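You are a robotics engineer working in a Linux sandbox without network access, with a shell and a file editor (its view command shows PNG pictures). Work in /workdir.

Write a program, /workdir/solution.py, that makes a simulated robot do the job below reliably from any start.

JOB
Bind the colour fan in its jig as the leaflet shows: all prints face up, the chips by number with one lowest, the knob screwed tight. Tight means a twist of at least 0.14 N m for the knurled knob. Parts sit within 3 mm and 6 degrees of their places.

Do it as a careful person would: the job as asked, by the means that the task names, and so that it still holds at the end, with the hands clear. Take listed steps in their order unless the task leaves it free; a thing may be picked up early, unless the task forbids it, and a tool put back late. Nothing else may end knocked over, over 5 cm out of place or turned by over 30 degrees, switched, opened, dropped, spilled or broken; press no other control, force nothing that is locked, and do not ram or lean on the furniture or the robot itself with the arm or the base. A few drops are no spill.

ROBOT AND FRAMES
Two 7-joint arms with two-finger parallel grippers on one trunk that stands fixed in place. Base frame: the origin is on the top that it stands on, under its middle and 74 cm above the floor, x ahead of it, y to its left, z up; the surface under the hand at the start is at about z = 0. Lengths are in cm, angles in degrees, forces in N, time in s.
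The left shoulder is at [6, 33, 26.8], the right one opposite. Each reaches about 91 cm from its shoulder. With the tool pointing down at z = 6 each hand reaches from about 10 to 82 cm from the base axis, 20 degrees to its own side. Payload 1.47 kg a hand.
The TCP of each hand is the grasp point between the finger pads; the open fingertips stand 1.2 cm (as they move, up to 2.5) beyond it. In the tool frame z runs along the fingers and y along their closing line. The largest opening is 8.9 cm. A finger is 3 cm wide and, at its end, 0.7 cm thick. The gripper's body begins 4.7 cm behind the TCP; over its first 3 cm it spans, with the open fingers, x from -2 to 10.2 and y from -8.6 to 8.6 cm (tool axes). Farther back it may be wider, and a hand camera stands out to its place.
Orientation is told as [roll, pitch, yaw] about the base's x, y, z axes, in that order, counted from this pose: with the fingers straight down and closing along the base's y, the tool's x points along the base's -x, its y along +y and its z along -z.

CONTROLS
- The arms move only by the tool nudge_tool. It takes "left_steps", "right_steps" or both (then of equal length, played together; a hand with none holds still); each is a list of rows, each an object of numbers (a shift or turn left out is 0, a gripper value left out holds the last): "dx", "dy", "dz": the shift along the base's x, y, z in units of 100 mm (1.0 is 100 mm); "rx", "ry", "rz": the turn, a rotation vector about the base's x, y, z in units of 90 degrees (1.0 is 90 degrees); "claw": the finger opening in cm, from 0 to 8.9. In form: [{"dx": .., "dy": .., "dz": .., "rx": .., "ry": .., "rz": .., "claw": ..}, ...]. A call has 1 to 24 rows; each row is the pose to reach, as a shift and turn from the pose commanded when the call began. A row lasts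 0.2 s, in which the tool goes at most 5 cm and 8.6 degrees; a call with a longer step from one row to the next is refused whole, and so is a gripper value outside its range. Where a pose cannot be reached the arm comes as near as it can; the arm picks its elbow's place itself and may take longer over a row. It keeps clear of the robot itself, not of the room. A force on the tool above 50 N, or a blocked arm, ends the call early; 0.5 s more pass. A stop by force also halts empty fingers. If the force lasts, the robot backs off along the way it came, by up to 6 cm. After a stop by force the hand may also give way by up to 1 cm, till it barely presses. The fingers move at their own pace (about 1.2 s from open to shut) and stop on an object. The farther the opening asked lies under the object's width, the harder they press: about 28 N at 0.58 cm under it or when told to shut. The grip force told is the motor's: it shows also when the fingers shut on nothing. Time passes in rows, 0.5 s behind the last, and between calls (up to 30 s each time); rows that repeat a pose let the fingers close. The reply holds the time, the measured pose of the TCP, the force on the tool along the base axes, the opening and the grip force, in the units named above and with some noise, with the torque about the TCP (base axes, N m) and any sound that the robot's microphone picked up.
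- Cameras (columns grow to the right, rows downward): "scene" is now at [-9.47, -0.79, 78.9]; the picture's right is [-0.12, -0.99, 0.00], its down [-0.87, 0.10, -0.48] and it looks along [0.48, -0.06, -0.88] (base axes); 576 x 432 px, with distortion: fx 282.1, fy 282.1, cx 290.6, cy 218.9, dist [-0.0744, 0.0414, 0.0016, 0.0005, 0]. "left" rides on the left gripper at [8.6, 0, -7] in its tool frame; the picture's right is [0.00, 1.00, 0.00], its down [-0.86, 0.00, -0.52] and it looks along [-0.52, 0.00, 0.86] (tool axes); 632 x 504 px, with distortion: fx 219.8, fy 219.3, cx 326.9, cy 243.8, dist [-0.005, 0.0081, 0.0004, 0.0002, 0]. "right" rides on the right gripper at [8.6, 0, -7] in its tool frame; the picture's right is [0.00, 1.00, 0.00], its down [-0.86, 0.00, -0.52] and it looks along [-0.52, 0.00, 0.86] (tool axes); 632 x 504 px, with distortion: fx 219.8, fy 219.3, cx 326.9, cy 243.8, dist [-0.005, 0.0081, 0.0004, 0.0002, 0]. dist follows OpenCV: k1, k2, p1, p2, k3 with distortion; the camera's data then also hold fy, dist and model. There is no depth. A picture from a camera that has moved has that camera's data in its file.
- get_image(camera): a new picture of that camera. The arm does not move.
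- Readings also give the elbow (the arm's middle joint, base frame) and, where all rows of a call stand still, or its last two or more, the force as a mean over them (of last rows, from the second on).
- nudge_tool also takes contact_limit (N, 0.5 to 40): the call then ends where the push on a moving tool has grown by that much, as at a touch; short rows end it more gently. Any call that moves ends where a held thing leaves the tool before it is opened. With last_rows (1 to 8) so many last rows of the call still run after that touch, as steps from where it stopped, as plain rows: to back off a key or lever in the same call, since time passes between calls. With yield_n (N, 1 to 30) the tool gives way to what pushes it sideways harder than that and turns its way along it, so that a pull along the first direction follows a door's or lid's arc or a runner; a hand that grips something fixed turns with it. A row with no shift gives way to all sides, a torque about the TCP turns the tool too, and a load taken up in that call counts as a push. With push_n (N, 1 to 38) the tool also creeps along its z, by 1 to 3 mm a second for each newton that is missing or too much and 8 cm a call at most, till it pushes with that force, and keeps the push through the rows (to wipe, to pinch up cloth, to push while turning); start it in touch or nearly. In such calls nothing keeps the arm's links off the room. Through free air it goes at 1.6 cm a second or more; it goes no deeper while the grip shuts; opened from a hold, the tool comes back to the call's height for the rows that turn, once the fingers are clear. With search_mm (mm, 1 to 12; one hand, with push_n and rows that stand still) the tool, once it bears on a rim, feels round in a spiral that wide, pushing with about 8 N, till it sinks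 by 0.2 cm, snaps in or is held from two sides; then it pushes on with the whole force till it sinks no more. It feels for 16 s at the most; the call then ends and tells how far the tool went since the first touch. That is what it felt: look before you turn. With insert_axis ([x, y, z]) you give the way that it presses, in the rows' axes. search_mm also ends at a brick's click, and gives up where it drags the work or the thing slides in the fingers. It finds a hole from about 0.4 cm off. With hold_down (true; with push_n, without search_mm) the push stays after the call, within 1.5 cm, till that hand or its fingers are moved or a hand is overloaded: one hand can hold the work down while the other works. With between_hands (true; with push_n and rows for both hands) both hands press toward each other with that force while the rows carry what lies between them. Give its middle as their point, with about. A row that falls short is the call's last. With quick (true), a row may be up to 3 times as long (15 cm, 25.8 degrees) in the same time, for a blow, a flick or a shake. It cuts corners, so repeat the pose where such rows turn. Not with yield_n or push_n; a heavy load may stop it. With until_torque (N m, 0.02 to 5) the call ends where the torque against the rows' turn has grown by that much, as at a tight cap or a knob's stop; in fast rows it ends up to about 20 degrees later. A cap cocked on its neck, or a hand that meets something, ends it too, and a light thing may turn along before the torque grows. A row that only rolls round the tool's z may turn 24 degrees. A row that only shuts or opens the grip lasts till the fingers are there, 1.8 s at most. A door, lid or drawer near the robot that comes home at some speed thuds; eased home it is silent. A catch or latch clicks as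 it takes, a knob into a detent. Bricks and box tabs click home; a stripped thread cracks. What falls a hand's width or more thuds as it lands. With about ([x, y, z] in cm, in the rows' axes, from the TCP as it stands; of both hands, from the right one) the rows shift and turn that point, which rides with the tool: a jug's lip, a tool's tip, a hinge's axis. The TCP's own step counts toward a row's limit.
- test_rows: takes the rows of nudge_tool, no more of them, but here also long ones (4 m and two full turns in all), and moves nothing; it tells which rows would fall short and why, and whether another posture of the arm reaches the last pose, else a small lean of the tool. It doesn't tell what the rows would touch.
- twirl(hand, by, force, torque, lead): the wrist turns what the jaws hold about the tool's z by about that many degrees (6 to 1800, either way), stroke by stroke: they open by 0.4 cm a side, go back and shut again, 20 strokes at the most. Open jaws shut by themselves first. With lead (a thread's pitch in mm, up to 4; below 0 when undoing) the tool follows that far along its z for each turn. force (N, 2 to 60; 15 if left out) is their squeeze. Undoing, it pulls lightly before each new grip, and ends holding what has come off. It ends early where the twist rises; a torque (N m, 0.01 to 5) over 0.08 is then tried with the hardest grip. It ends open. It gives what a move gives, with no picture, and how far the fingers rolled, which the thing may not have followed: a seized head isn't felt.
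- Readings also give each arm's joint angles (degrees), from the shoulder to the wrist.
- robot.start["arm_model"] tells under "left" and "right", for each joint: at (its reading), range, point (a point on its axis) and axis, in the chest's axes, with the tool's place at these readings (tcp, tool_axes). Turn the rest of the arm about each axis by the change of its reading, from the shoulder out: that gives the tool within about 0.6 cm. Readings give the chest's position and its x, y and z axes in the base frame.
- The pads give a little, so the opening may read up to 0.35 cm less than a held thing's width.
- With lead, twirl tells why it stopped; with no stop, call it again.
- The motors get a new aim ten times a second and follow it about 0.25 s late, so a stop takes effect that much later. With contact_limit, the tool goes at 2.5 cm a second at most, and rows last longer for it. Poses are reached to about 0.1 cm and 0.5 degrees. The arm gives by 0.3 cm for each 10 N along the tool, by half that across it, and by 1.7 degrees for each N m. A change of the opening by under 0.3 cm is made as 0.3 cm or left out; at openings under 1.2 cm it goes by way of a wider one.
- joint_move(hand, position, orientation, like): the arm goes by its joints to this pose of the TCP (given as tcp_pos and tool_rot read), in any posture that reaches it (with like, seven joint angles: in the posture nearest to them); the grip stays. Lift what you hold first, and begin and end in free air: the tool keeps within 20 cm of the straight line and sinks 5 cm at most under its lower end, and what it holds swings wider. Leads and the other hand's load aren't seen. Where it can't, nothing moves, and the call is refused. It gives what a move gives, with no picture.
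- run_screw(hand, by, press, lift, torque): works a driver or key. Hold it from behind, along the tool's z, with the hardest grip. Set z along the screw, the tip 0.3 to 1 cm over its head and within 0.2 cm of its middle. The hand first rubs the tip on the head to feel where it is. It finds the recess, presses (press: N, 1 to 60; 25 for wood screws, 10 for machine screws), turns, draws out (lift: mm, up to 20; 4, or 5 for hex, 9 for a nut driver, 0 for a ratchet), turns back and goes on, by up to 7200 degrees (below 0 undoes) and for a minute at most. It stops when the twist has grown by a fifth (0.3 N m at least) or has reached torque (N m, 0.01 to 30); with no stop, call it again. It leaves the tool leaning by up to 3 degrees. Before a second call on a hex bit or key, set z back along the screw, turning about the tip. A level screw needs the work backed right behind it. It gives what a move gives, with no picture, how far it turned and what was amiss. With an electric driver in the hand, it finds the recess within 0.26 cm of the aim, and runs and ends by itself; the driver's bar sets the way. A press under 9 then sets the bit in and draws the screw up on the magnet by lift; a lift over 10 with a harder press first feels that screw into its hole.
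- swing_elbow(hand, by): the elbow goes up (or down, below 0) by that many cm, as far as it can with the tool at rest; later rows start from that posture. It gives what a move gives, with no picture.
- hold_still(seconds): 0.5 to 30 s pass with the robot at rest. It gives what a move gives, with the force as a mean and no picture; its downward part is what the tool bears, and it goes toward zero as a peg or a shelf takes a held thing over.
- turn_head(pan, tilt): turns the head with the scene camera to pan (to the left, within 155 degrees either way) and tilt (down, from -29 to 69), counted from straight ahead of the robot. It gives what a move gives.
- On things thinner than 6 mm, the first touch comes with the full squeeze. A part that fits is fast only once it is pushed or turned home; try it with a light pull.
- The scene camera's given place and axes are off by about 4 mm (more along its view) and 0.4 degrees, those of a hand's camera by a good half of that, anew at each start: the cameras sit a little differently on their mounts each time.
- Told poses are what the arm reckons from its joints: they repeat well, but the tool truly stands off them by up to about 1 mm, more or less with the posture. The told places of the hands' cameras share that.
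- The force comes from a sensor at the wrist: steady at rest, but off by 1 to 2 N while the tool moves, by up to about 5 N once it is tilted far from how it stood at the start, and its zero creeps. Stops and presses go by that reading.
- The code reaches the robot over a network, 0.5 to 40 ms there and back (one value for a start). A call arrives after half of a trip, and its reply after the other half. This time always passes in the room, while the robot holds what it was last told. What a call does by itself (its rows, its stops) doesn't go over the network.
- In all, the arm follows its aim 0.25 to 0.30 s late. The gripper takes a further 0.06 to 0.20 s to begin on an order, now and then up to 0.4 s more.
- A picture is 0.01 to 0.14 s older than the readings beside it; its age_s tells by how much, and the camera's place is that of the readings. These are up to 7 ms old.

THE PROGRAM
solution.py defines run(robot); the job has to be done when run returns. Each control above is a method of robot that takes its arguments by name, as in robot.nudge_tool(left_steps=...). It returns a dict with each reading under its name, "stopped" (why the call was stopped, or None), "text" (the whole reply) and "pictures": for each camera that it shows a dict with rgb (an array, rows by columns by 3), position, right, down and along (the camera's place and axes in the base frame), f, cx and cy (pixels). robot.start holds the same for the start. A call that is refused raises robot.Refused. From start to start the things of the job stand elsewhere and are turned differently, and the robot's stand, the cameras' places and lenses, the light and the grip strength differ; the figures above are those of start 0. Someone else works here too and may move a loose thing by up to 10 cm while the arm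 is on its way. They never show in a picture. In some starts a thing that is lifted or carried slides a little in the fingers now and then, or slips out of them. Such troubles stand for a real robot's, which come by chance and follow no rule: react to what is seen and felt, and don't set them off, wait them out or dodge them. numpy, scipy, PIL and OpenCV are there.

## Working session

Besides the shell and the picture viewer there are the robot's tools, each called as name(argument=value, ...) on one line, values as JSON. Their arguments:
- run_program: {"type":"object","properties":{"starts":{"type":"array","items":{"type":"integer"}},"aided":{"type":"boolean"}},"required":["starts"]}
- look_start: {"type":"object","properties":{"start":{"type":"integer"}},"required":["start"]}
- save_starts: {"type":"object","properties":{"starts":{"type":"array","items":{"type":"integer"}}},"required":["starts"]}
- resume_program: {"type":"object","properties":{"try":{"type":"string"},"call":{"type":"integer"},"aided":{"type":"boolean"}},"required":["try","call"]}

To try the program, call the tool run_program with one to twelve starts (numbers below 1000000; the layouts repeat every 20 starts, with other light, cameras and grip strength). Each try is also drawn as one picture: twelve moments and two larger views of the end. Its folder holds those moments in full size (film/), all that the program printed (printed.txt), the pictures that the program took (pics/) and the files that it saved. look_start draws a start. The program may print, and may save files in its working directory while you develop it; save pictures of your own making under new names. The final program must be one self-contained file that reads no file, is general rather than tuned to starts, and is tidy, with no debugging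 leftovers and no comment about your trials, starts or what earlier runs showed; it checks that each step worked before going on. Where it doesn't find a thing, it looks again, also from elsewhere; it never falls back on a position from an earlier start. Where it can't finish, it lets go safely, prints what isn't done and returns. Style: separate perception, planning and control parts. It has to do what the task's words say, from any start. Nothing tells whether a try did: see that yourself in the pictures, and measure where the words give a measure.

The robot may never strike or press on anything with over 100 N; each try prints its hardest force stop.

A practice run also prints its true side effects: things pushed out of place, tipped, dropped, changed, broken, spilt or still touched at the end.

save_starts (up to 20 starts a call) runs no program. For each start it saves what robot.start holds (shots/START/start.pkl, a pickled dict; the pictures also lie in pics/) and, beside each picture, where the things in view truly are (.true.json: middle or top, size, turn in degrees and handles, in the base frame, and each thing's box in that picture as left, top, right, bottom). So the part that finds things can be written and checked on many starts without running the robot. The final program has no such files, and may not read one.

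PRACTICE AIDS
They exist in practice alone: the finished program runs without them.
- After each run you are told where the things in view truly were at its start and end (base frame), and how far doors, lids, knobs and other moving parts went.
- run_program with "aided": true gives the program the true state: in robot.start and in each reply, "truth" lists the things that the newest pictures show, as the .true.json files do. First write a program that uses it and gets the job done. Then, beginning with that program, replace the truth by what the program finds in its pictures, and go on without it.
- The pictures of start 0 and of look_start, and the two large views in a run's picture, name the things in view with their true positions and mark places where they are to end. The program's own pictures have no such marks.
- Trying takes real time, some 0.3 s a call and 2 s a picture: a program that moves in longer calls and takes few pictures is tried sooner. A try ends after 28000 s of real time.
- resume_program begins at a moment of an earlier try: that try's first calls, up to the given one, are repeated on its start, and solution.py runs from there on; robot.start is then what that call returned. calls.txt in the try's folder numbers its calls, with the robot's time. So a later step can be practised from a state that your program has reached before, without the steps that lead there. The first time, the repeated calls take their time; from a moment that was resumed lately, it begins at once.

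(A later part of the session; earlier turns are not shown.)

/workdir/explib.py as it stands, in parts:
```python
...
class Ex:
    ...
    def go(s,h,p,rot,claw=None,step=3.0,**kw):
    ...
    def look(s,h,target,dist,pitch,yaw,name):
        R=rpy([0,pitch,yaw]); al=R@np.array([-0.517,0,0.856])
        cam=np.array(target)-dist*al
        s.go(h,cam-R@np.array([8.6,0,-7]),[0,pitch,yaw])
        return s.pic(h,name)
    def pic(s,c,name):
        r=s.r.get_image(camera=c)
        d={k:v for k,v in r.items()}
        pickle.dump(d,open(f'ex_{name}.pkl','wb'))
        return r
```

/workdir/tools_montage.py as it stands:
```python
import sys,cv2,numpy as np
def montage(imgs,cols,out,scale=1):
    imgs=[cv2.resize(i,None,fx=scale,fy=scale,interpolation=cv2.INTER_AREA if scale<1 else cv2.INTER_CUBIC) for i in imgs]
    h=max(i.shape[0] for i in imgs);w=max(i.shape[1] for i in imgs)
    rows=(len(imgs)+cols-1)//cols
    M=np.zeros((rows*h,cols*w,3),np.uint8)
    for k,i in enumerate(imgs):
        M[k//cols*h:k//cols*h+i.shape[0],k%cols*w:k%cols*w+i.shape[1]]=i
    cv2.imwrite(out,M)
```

View /workdir/v/a.png

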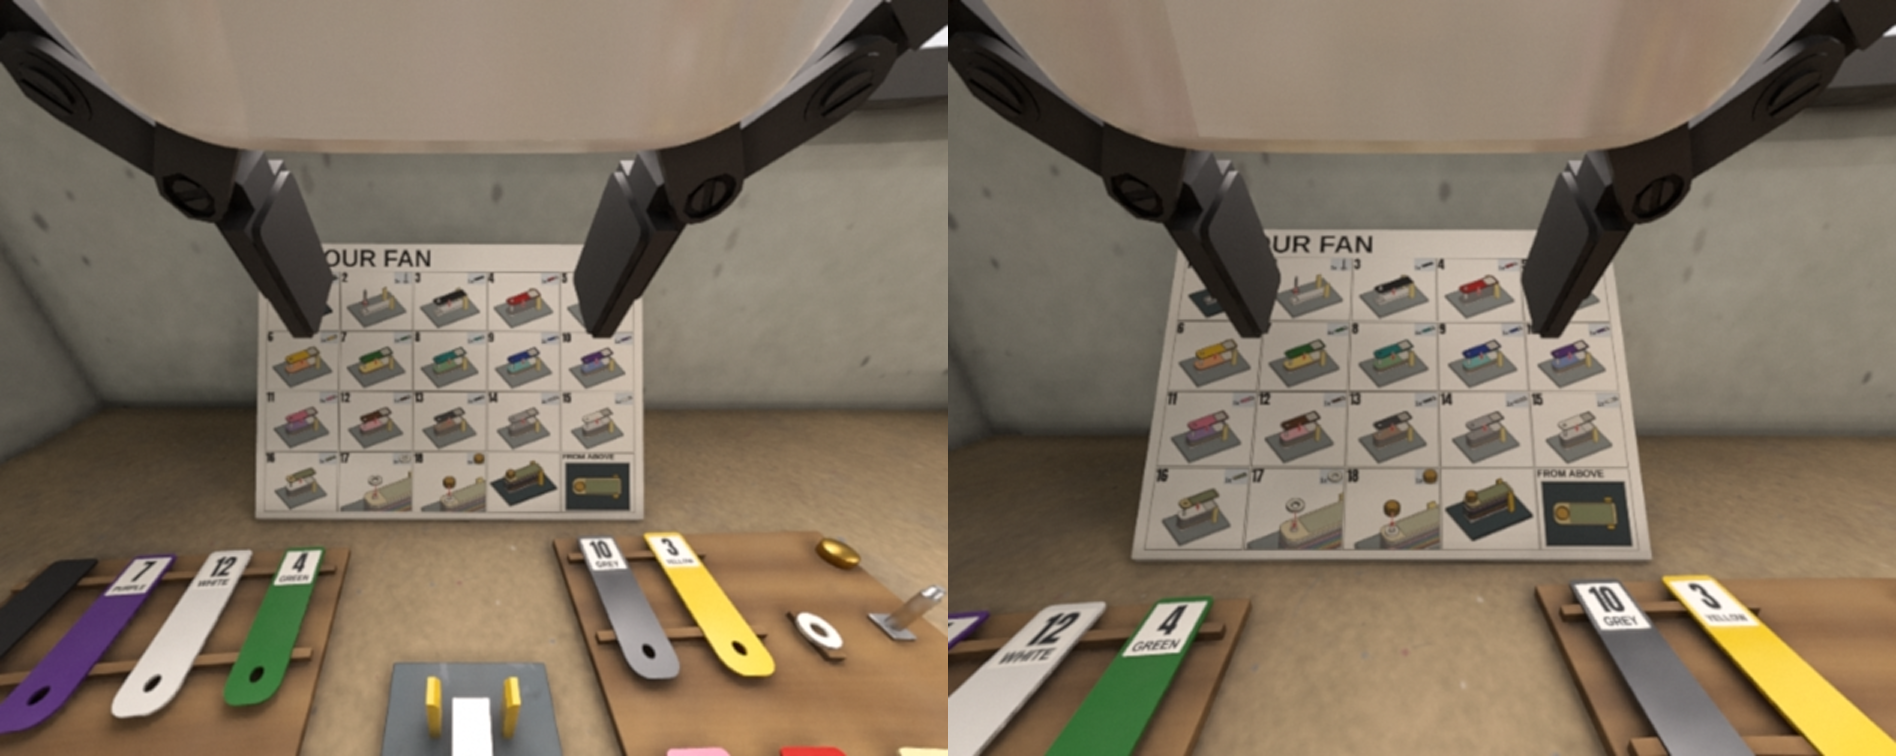

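View /workdir/v/b.png

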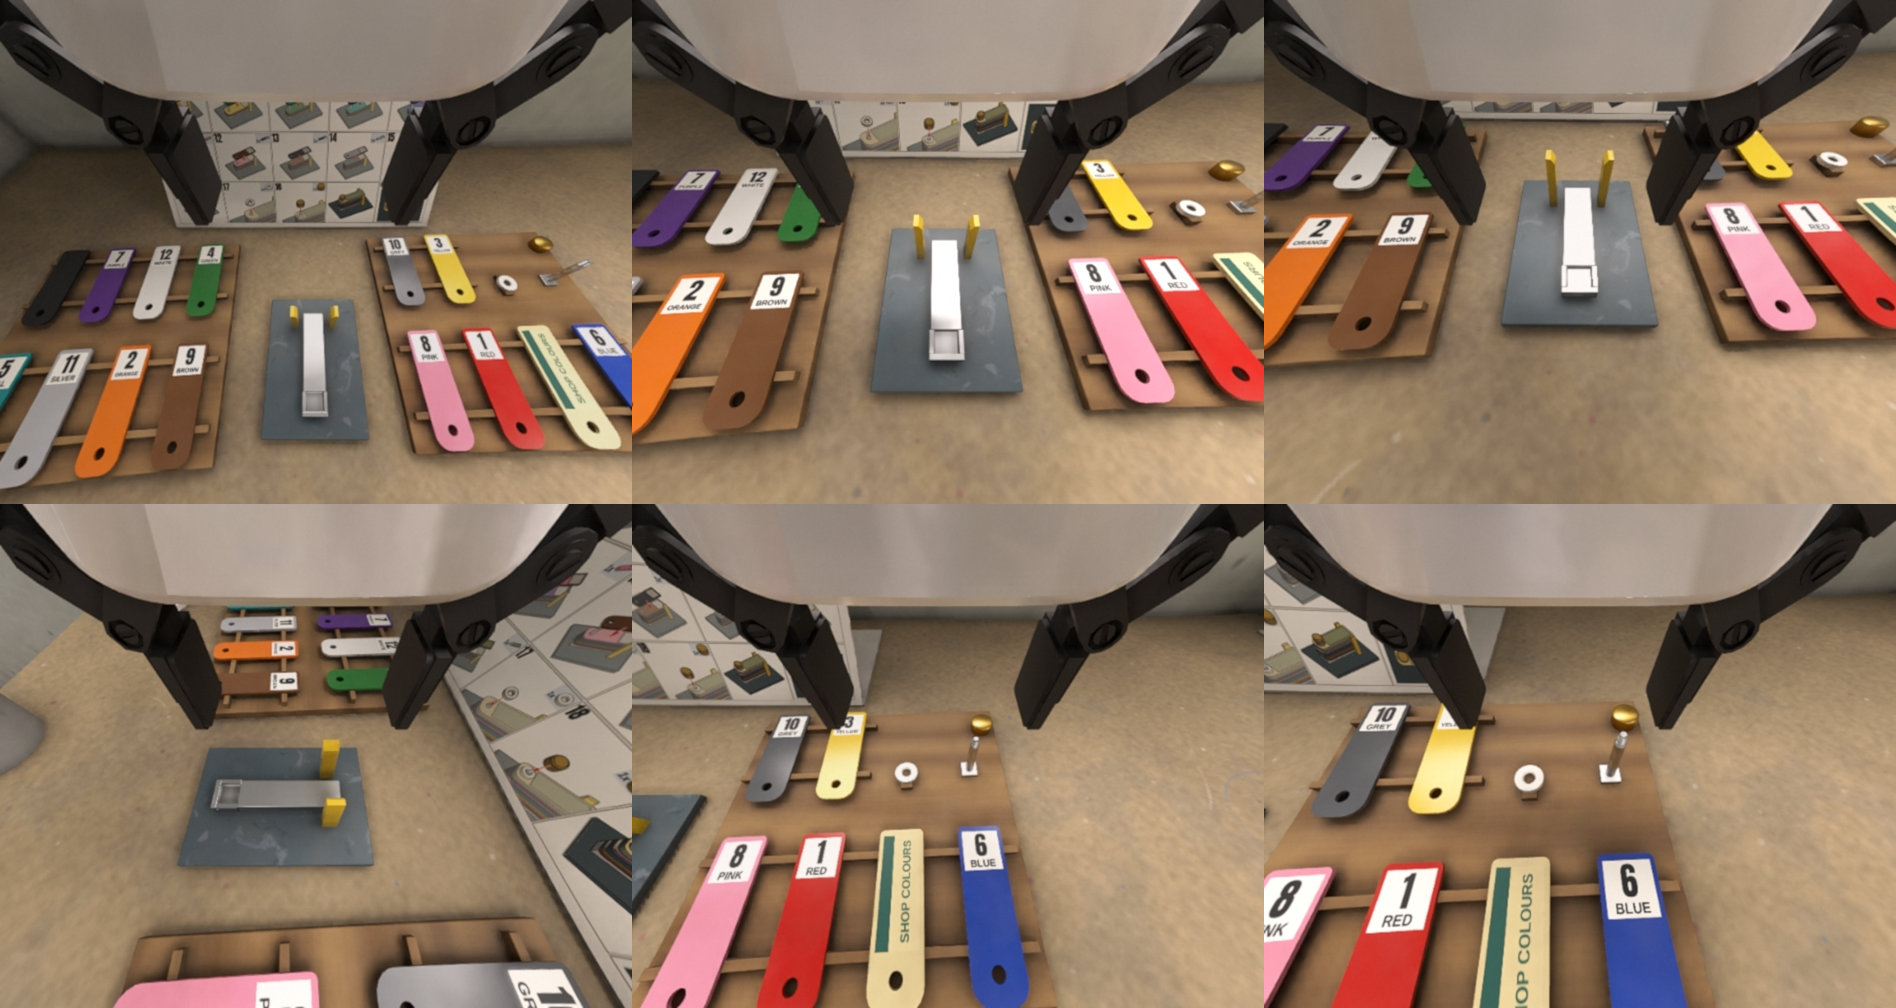

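```bash
cd /workdir; cat > geo.py <<'E'
import numpy as np, cv2, json, pickle
class Cam:
    def __init__(s,d,rgb=None):
        s.p=np.array(d['position'],float); s.R=np.array([d['right'],d['down'],d['along']],float).T
        u,_,vt=np.linalg.svd(s.R); s.R=u@vt
        s.K=np.array([[d['f'],0,d['cx']],[0,d.get('fy',d['f']),d['cy']],[0,0,1]]); s.D=np.array(d.get('dist',[0]*5),float)
        s.rgb=d.get('rgb',rgb)
    def proj(s,P):
        P=np.asarray(P,float); sh=P.shape[:-1]
        q=(P.reshape(-1,3)-s.p)@s.R
        x=q[:,0]/q[:,2];y=q[:,1]/q[:,2];r2=x*x+y*y;k1,k2,p1,p2,k3=s.D
        g=1+k1*r2+k2*r2**2+k3*r2**3
        xd=x*g+2*p1*x*y+p2*(r2+2*x*x); yd=y*g+p1*(r2+2*y*y)+2*p2*x*y
        return np.stack([s.K[0,0]*xd+s.K[0,2],s.K[1,1]*yd+s.K[1,2]],-1).reshape(sh+(2,))
    def ray(s,uv):
        n=cv2.undistortPoints(np.asarray(uv,float).reshape(-1,1,2),s.K,s.D).reshape(-1,2)
        d=np.c_[n,np.ones(len(n))]@s.R.T
        return d/np.linalg.norm(d,axis=1,keepdims=True)
    def hit(s,uv,z):
        d=s.ray(uv); return s.p+d*((z-s.p[2])/d[:,2])[:,None]
    def ortho(s,x0,x1,y0,y1,z,ppc):
        xs=np.arange(x1,x0,-1/ppc);ys=np.arange(y1,y0,-1/ppc)
        X,Y=np.meshgrid(xs,ys,indexing='ij')
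        uv=s.proj(np.stack([X,Y,np.full_like(X,z)],-1)).astype(np.float32)
        return cv2.remap(s.rgb,uv[...,0],uv[...,1],cv2.INTER_CUBIC)
def load(path):
    d=json.load(open(path+'.json')); return Cam(d,cv2.imread(path+'.png')[...,::-1].copy())
E
python3 -c "
from geo import *
c=load('runs/003_start0/pics/004_right')
f=lambda u,v:(631-u/1.5,503-v/1.5)
print('corner',c.hit([f(105,405),f(0,462),f(948,415),f(257,518),f(643,520)],0))
for s in [0,3,4,5,9,13,18]:
    c=load(f'shots/{s}/pics/000_scene')
    cv2.imwrite(f'v/o{s}.png',c.ortho(-30,110,-80,100,0,3)[...,::-1])
from tools_montage import *
montage([cv2.imread(f'v/o{s}.png') for s in [0,3,4,9,13,18]],3,'v/a.png')
"
cat explib.py > solution.py; cat >> solution.py <<'E'
def run(robot):
    e=Ex(robot)
    e.go('left',[42,18,30],[0,0,0])
    e.go('right',[38,-5,22],[0,0,0])
    e.look('right',[33,-5,2],13,0,0,'j0')
    e.go('right',[33,-5,10],[0,10,0]); e.pic('right','j1')
    e.go('right',[35,-5,8],[0,0,0]); e.pic('right','j2')
    e.go('right',[33,-5,8],[0,0,60]); e.pic('right','j3')
    e.go('right',[33,-5,8],[0,0,90]); e.pic('right','j4')
    e.go('right',[33,-2,8],[0,-30,90]); e.pic('right','j5')
    e.go('right',[38,-5,18],[0,0,0])
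    for k,y in enumerate([3,-5,-13]):
        e.go('right',[52,y,10],[0,-20,0]); e.pic('right',f'l{k}')
    e.go('right',[50,-13,25],[0,-20,0])
    for k,y in enumerate([-13,-5,3]):
        e.go('right',[58,y,27],[0,-20,0]); e.pic('right',f'm{k}')
    e.go('right',[45,-10,25],[0,0,0])
    e.go('right',[45,-36,15],[0,0,0])
    e.go('right',[44,-36,9],[0,0,0]); e.pic('right','p0')
    e.go('right',[50,-38,7],[0,0,0]); e.pic('right','p1')
    e.go('right',[50,-38,12],[0,0,0]);
    e.go('right',[44,-36,10],[0,0,90]); e.pic('right','p2')
    e.go('right',[44,-36,10],[0,-25,90]); e.pic('right','p3')
E
```

```text
corner [[ 7.50920120e+01  5.46341786e+01  0.00000000e+00]
 [ 6.09416614e+01  5.45517465e+01 -3.55271368e-15]
 [ 7.25557239e+01 -8.41606026e+01  0.00000000e+00]
 [ 5.17398139e+01  1.67051417e+01 -3.55271368e-15]
 [ 5.15214114e+01 -2.53410810e+01  0.00000000e+00]]
```

View /workdir/v/a.png

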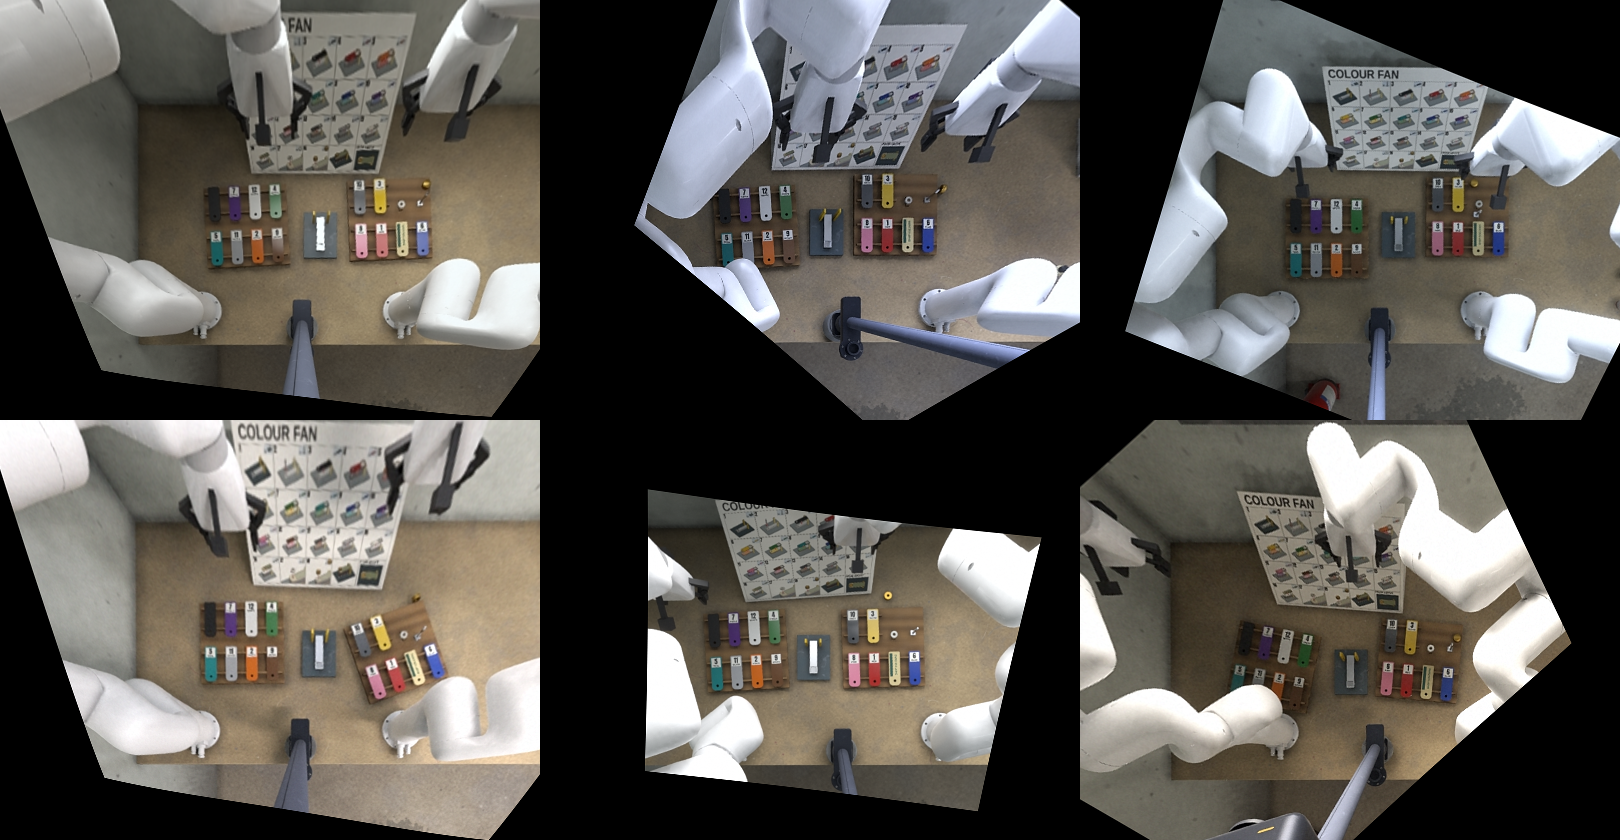

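run_program(starts=[0])

```text
start 0: the program ran to its end; ended at 37 s after 39 calls; force stops 0; side effects: none; picture: runs/004_start0/film.png
truly, at the start (base frame, cm): binding post middle [40.9, -38.5, 3.9], turned -88.0 degrees; back cover middle [40.2, 28.4, 2.2], turned -87.0 degrees; red chip middle [28.7, -25.8, 2.1], turned -88.0 degrees; orange chip middle [26.7, 14.5, 2.1], turned -87.0 degrees; yellow chip middle [42.9, -25.2, 2.1], turned -88.0 degrees; green chip middle [41.3, 8.7, 2.1], turned -87.0 degrees; teal chip middle [26.0, 27.7, 2.1], turned -87.0 degrees; blue chip middle [29.2, -39.0, 2.1], turned -88.0 degrees; purple chip middle [40.5, 21.8, 2.1], turned -87.0 degrees; pink chip middle [28.4, -19.2, 2.1], turned -88.0 degrees; brown chip middle [27.1, 7.9, 2.1], turned -87.0 degrees; grey chip middle [42.6, -18.6, 2.1], turned -88.0 degrees; silver chip middle [26.4, 21.1, 2.1], turned -87.0 degrees; white chip middle [40.9, 15.3, 2.1], turned -87.0 degrees; title cover middle [29.0, -32.4, 2.2], turned -88.0 degrees; nylon washer middle [40.2, -32.1, 2.1], turned -88.0 degrees
truly, at the end (base frame, cm): binding post middle [40.9, -38.5, 3.9], turned -88.0 degrees; back cover middle [40.2, 28.4, 2.2], turned -87.0 degrees; red chip middle [28.7, -25.8, 2.1], turned -88.0 degrees; orange chip middle [26.7, 14.5, 2.1], turned -87.0 degrees; yellow chip middle [42.9, -25.2, 2.1], turned -88.0 degrees; green chip middle [41.3, 8.7, 2.1], turned -87.0 degrees; teal chip middle [26.0, 27.7, 2.1], turned -87.0 degrees; blue chip middle [29.2, -39.0, 2.1], turned -88.0 degrees; purple chip middle [40.5, 21.8, 2.1], turned -87.0 degrees; pink chip middle [28.4, -19.2, 2.1], turned -88.0 degrees; brown chip middle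 [27.1, 7.9, 2.1], turned -87.0 degrees; grey chip middle [42.6, -18.6, 2.1], turned -88.0 degrees; silver chip middle [26.4, 21.1, 2.1], turned -87.0 degrees; white chip middle [40.9, 15.3, 2.1], turned -87.0 degrees; title cover middle [29.0, -32.4, 2.2], turned -88.0 degrees; nylon washer middle [40.2, -32.1, 2.1], turned -88.0 degrees
go left [42. 18. 30.] [0, 0, 0] -> [42.06, 18.1, 29.98] [-0.2, 0.0, 0.0] None [-0.1, 0.1, -0.1] 1.5 []
go right [38. -5. 22.] [0, 0, 0] -> [38.0, -5.0, 21.97] [-0.2, 0.0, 0.0] None [-0.2, 0.1, 0.1] 3.6 []
go right [34.879 -5.     6.128] [0, 0, 0] -> [34.81, -5.0, 6.15] [0.0, 0.0, 0.1] None [-0.3, 0.1, 0.1] 5.5 []
go right [33. -5. 10.] [0, 10, 0] -> [32.97, -4.98, 10.03] [0.1, 9.8, -0.1] None [0.5, -0.4, -0.4] 6.6 []
go right [35. -5.  8.] [0, 0, 0] -> [35.09, -4.99, 8.0] [-0.1, 0.3, -0.1] None [0.0, -0.3, 0.1] 7.6 []
go right [33. -5.  8.] [0, 0, 60] -> [32.98, -5.0, 7.99] [0.2, -0.1, 60.2] None [-0.2, -0.1, 0.0] 10.5 []
go right [33. -5.  8.] [0, 0, 90] -> [33.04, -5.01, 8.01] [-0.2, -0.3, 89.7] None [-0.2, -0.2, 0.1] 11.9 []
go right [33. -2.  8.] [0, -30, 90] -> [33.12, -3.28, 7.91] [0.0, -18.3, 89.2] None [0.2, -0.4, -0.7] 13.2 []
go right [38. -5. 18.] [0, 0, 0] -> [38.02, -4.98, 18.03] [0.1, -0.3, -0.1] None [-0.1, 0.0, 0.0] 16.2 []
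go right [52.  3. 10.] [0, -20, 0] -> [52.05, 3.04, 9.91] [0.1, -19.8, 0.1] None [-1.4, 0.4, 0.5] 18.0 []
go right [52. -5. 10.] [0, -20, 0] -> [51.94, -5.01, 10.08] [0.2, -20.1, -0.2] None [-1.1, 0.4, 0.3] 19.2 []
go right [ 52. -13.  10.] [0, -20, 0] -> [51.99, -13.01, 10.02] [-0.2, -20.1, 0.1] None [-1.0, 0.4, 0.3] 20.4 []
go right [ 50. -13.  25.] [0, -20, 0] -> [50.06, -13.04, 24.99] [-0.1, -19.8, 0.0] None [-1.2, 0.3, 0.3] 22.3 []
go right [ 58. -13.  27.] [0, -20, 0] -> [57.98, -12.97, 26.94] [0.2, -19.9, -0.1] None [-1.2, 0.5, 0.3] 23.4 []
go right [58. -5. 27.] [0, -20, 0] -> [57.98, -5.03, 27.04] [-0.2, -19.8, 0.0] None [-1.2, 0.2, 0.2] 24.7 []
go right [58.  3. 27.] [0, -20, 0] -> [58.01, 3.01, 26.96] [-0.2, -20.2, -0.1] None [-1.1, 0.3, 0.2] 25.9 []
go right [ 45. -10.  25.] [0, 0, 0] -> [44.92, -9.95, 25.07] [0.5, -0.4, 0.1] None [0.0, 0.0, -0.4] 27.9 []
go right [ 45. -36.  15.] [0, 0, 0] -> [45.05, -36.07, 14.96] [0.1, 0.2, 0.2] None [0.0, -0.1, 0.2] 30.5 []
go right [ 44. -36.   9.] [0, 0, 0] -> [44.04, -35.96, 8.95] [0.0, 0.3, 0.1] None [0.1, -0.2, 0.1] 31.7 []
go right [ 50. -38.   7.] [0, 0, 0] -> [50.03, -38.04, 6.97] [0.0, -0.2, -0.3] None [0.0, 0.0, 0.1] 32.9 []
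go right [ 50. -38.  12.] [0, 0, 0] -> [49.98, -38.03, 12.04] [-0.1, 0.0, 0.2] None [0.2, 0.0, -0.1] 34.0 []
go right [ 44. -36.  10.] [0, 0, 90] -> [46.98, -36.94, 11.05] [-0.3, -0.1, 43.9] None [-0.3, -0.3, 0.0] 36.0 []
go right [ 44. -36.  10.] [0, -25, 90] -> [46.98, -36.94, 11.06] [-0.3, 0.0, 43.8] None [-0.2, -0.4, 0.1] 36.8 []
```

```bash
cd /workdir; cat > v.py <<'E'
import sys,pickle,cv2
from tools_montage import *
run=sys.argv[1]; cols=int(sys.argv[2]); sc=float(sys.argv[3])
ims=[]
for n in sys.argv[4:]:
    n,*box=n.split(':')
    d=pickle.load(open(f'{run}/ex_{n}.pkl','rb'))
    im=list(d['pictures'].values())[0]['rgb'][::-1,::-1,::-1]
    if box:
        a,b,c,e=map(int,box); im=im[b:e,a:c]
    ims.append(im.copy())
montage(ims,cols,'v/a.png',sc)
E
python3 v.py runs/004_start0 3 1 l0 l1 l2 m2 m1 m0; cp v/a.png v/b.png;  python3 v.py runs/004_start0 3 1 j0 j1 j2 j3 j4 j5 p0 p1 p2
```

```text
(no output)
```

View /workdir/v/b.png

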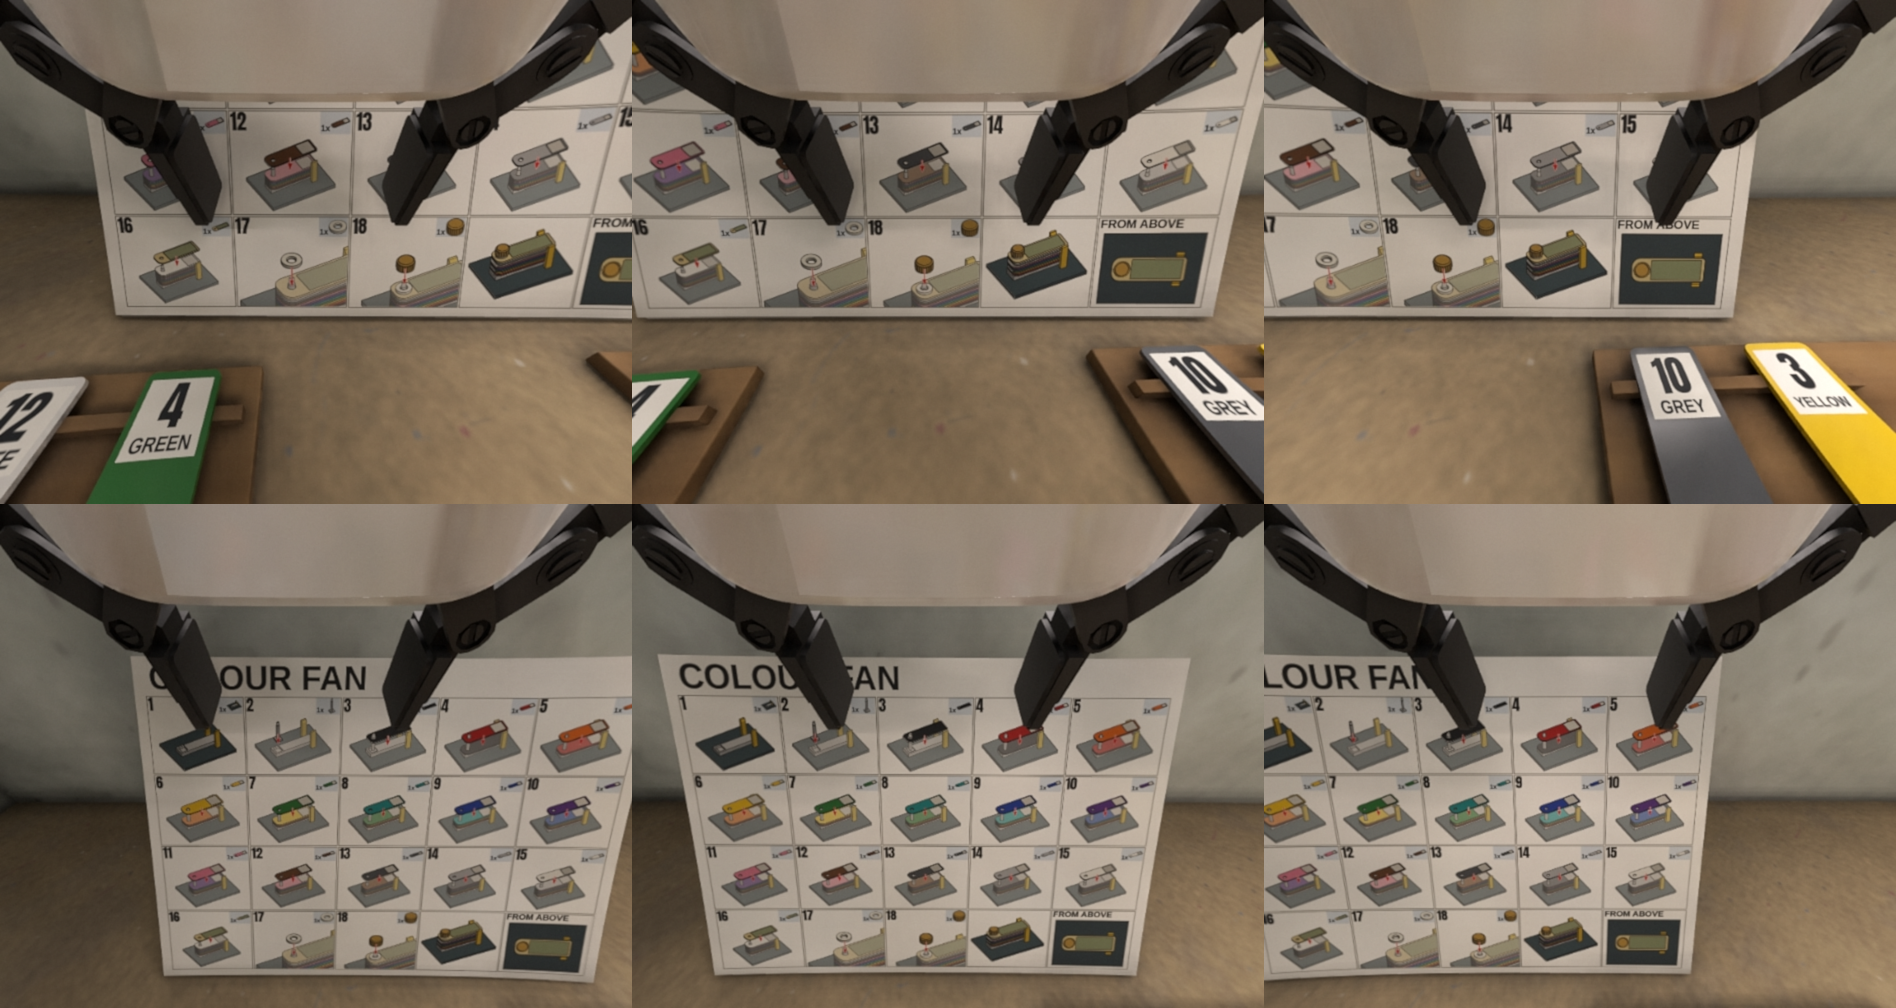

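View /workdir/v/a.png

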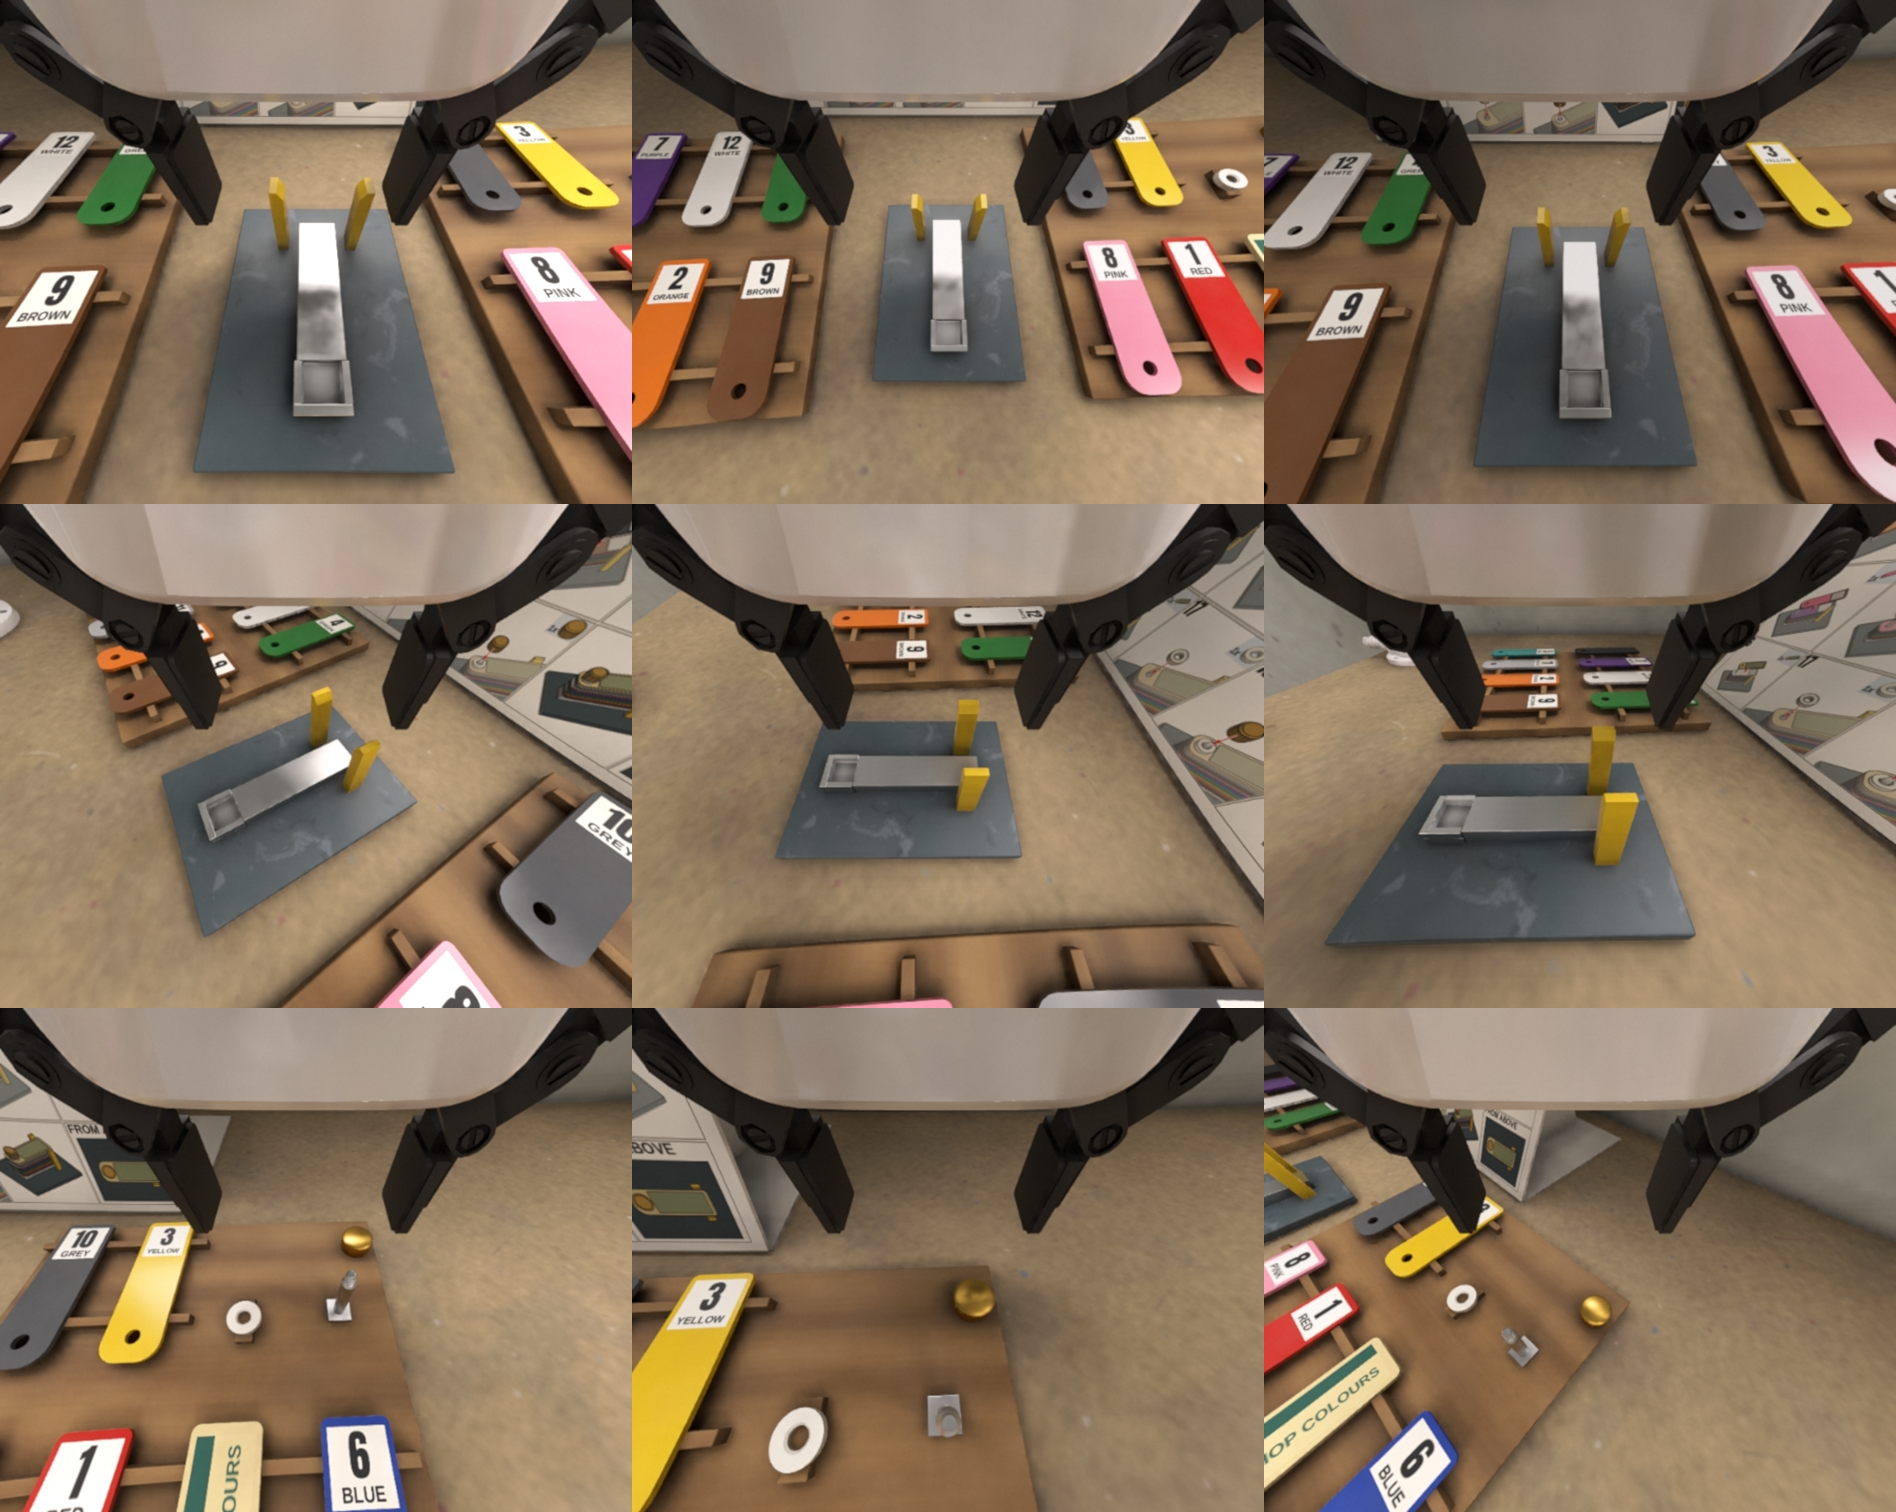

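```bash
cd /workdir; cat > tr.py <<'E'
import json
def truth(s):
    T={}
    for c in ['scene','left','right']:
        for t in json.load(open(f'shots/{s}/pics/000_{c}.true.json'))['things']: T[t['name']]=t
    return T
E
python3 -c "
from geo import *; from tr import *; from tools_montage import *
ims=[]
for s in range(20):
    T=truth(s); w=T['nylon washer']['centre']
    c=load(f'shots/{s}/pics/000_right')
    im=c.ortho(w[0]-8,w[0]+20,w[1]-18,w[1]+10,1.8,13)[...,::-1].copy()
    cv2.putText(im,str(s),(5,25),0,0.8,(0,255,0),2); ims.append(im)
montage(ims,5,'v/a.png')
print(set(n for s in range(20) for n in truth(s)))
"
```

```text
{'teal chip', 'silver chip', 'pink chip', 'red chip', 'back cover', 'orange chip', 'purple chip', 'grey chip', 'white chip', 'yellow chip', 'title cover', 'green chip', 'nylon washer', 'blue chip', 'binding post', 'brown chip'}
```

View /workdir/v/a.png

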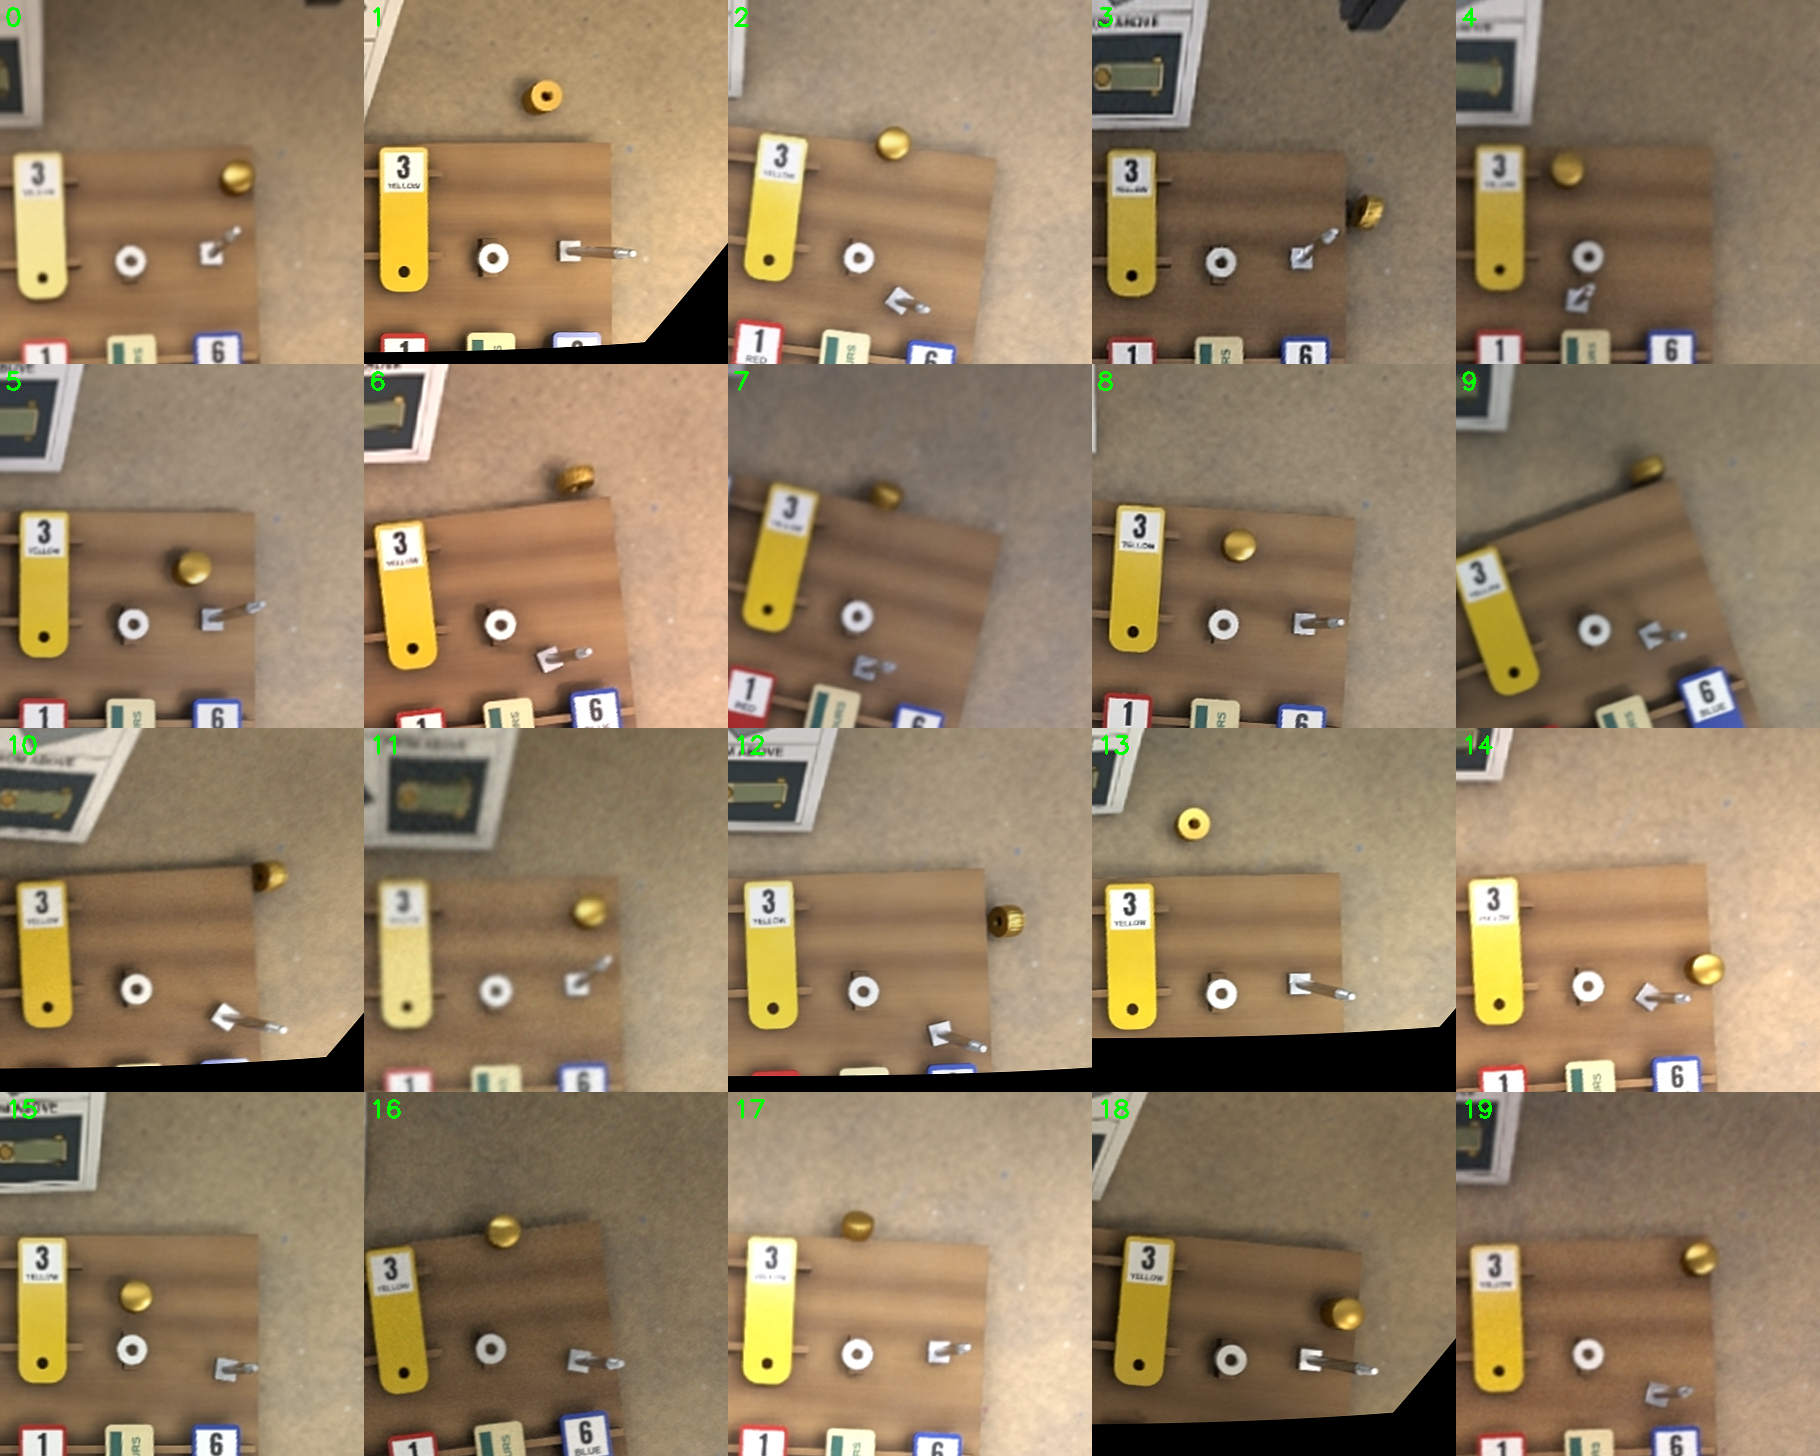

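```bash
cd /workdir; cat explib.py > solution.py; cat >> solution.py <<'E'
import cv2
def run(robot):
    e=Ex(robot)
    T={t['name']:t for t in robot.start['truth']} if isinstance(robot.start['truth'],list) else None
    if T is None: print(robot.start['truth'])
    w=np.array(T['nylon washer']['centre'])
    e.go('right',[w[0]+8,w[1]-4,18],[0,0,0]); r=e.pic('right','k0')
    p=r['pictures']['right']
    hsv=cv2.cvtColor(cv2.GaussianBlur(p['rgb'],(0,0),1.5),cv2.COLOR_RGB2HSV).astype(float)
    v,u=np.mgrid[:504,:632]
    d=(u[...,None]-p['cx'])/p['f']*p['right']+(v[...,None]-p['cy'])/p['f']*p['down']+p['along']
    P=p['position']+d*((1.5-p['position'][2])/d[...,2])[...,None]
    a=np.radians(T['nylon washer']['yaw']+90); q=P-w
    lx=q[...,0]*np.cos(a)+q[...,1]*np.sin(a); ly=-q[...,0]*np.sin(a)+q[...,1]*np.cos(a)
    m=(lx>1)&(lx<16)&(ly<3.3)&(ly>-15)&(v<300)
    sc=cv2.GaussianBlur(hsv[...,1]*m*(hsv[...,0]>13)*(hsv[...,0]<30),(0,0),4)
    i=np.unravel_index(sc.argmax(),sc.shape); k=P[i]; print('knob',k)
    e.go('right',[k[0],k[1],9],[0,0,0]); e.pic('right','k1')
    e.go('right',[k[0]+2,k[1],6],[0,0,0]); e.pic('right','k2')
    e.go('right',[k[0],k[1],9],[0,0,0])
    e.go('right',[k[0],k[1],9],[0,0,40]); e.pic('right','k3')
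    e.go('right',[k[0],k[1],9],[0,0,-40]); e.pic('right','k4')
    e.go('right',[k[0],k[1],9],[0,0,-90]); e.pic('right','k5')
    print(e.last['text'])
E
```

```text
(no output)
```

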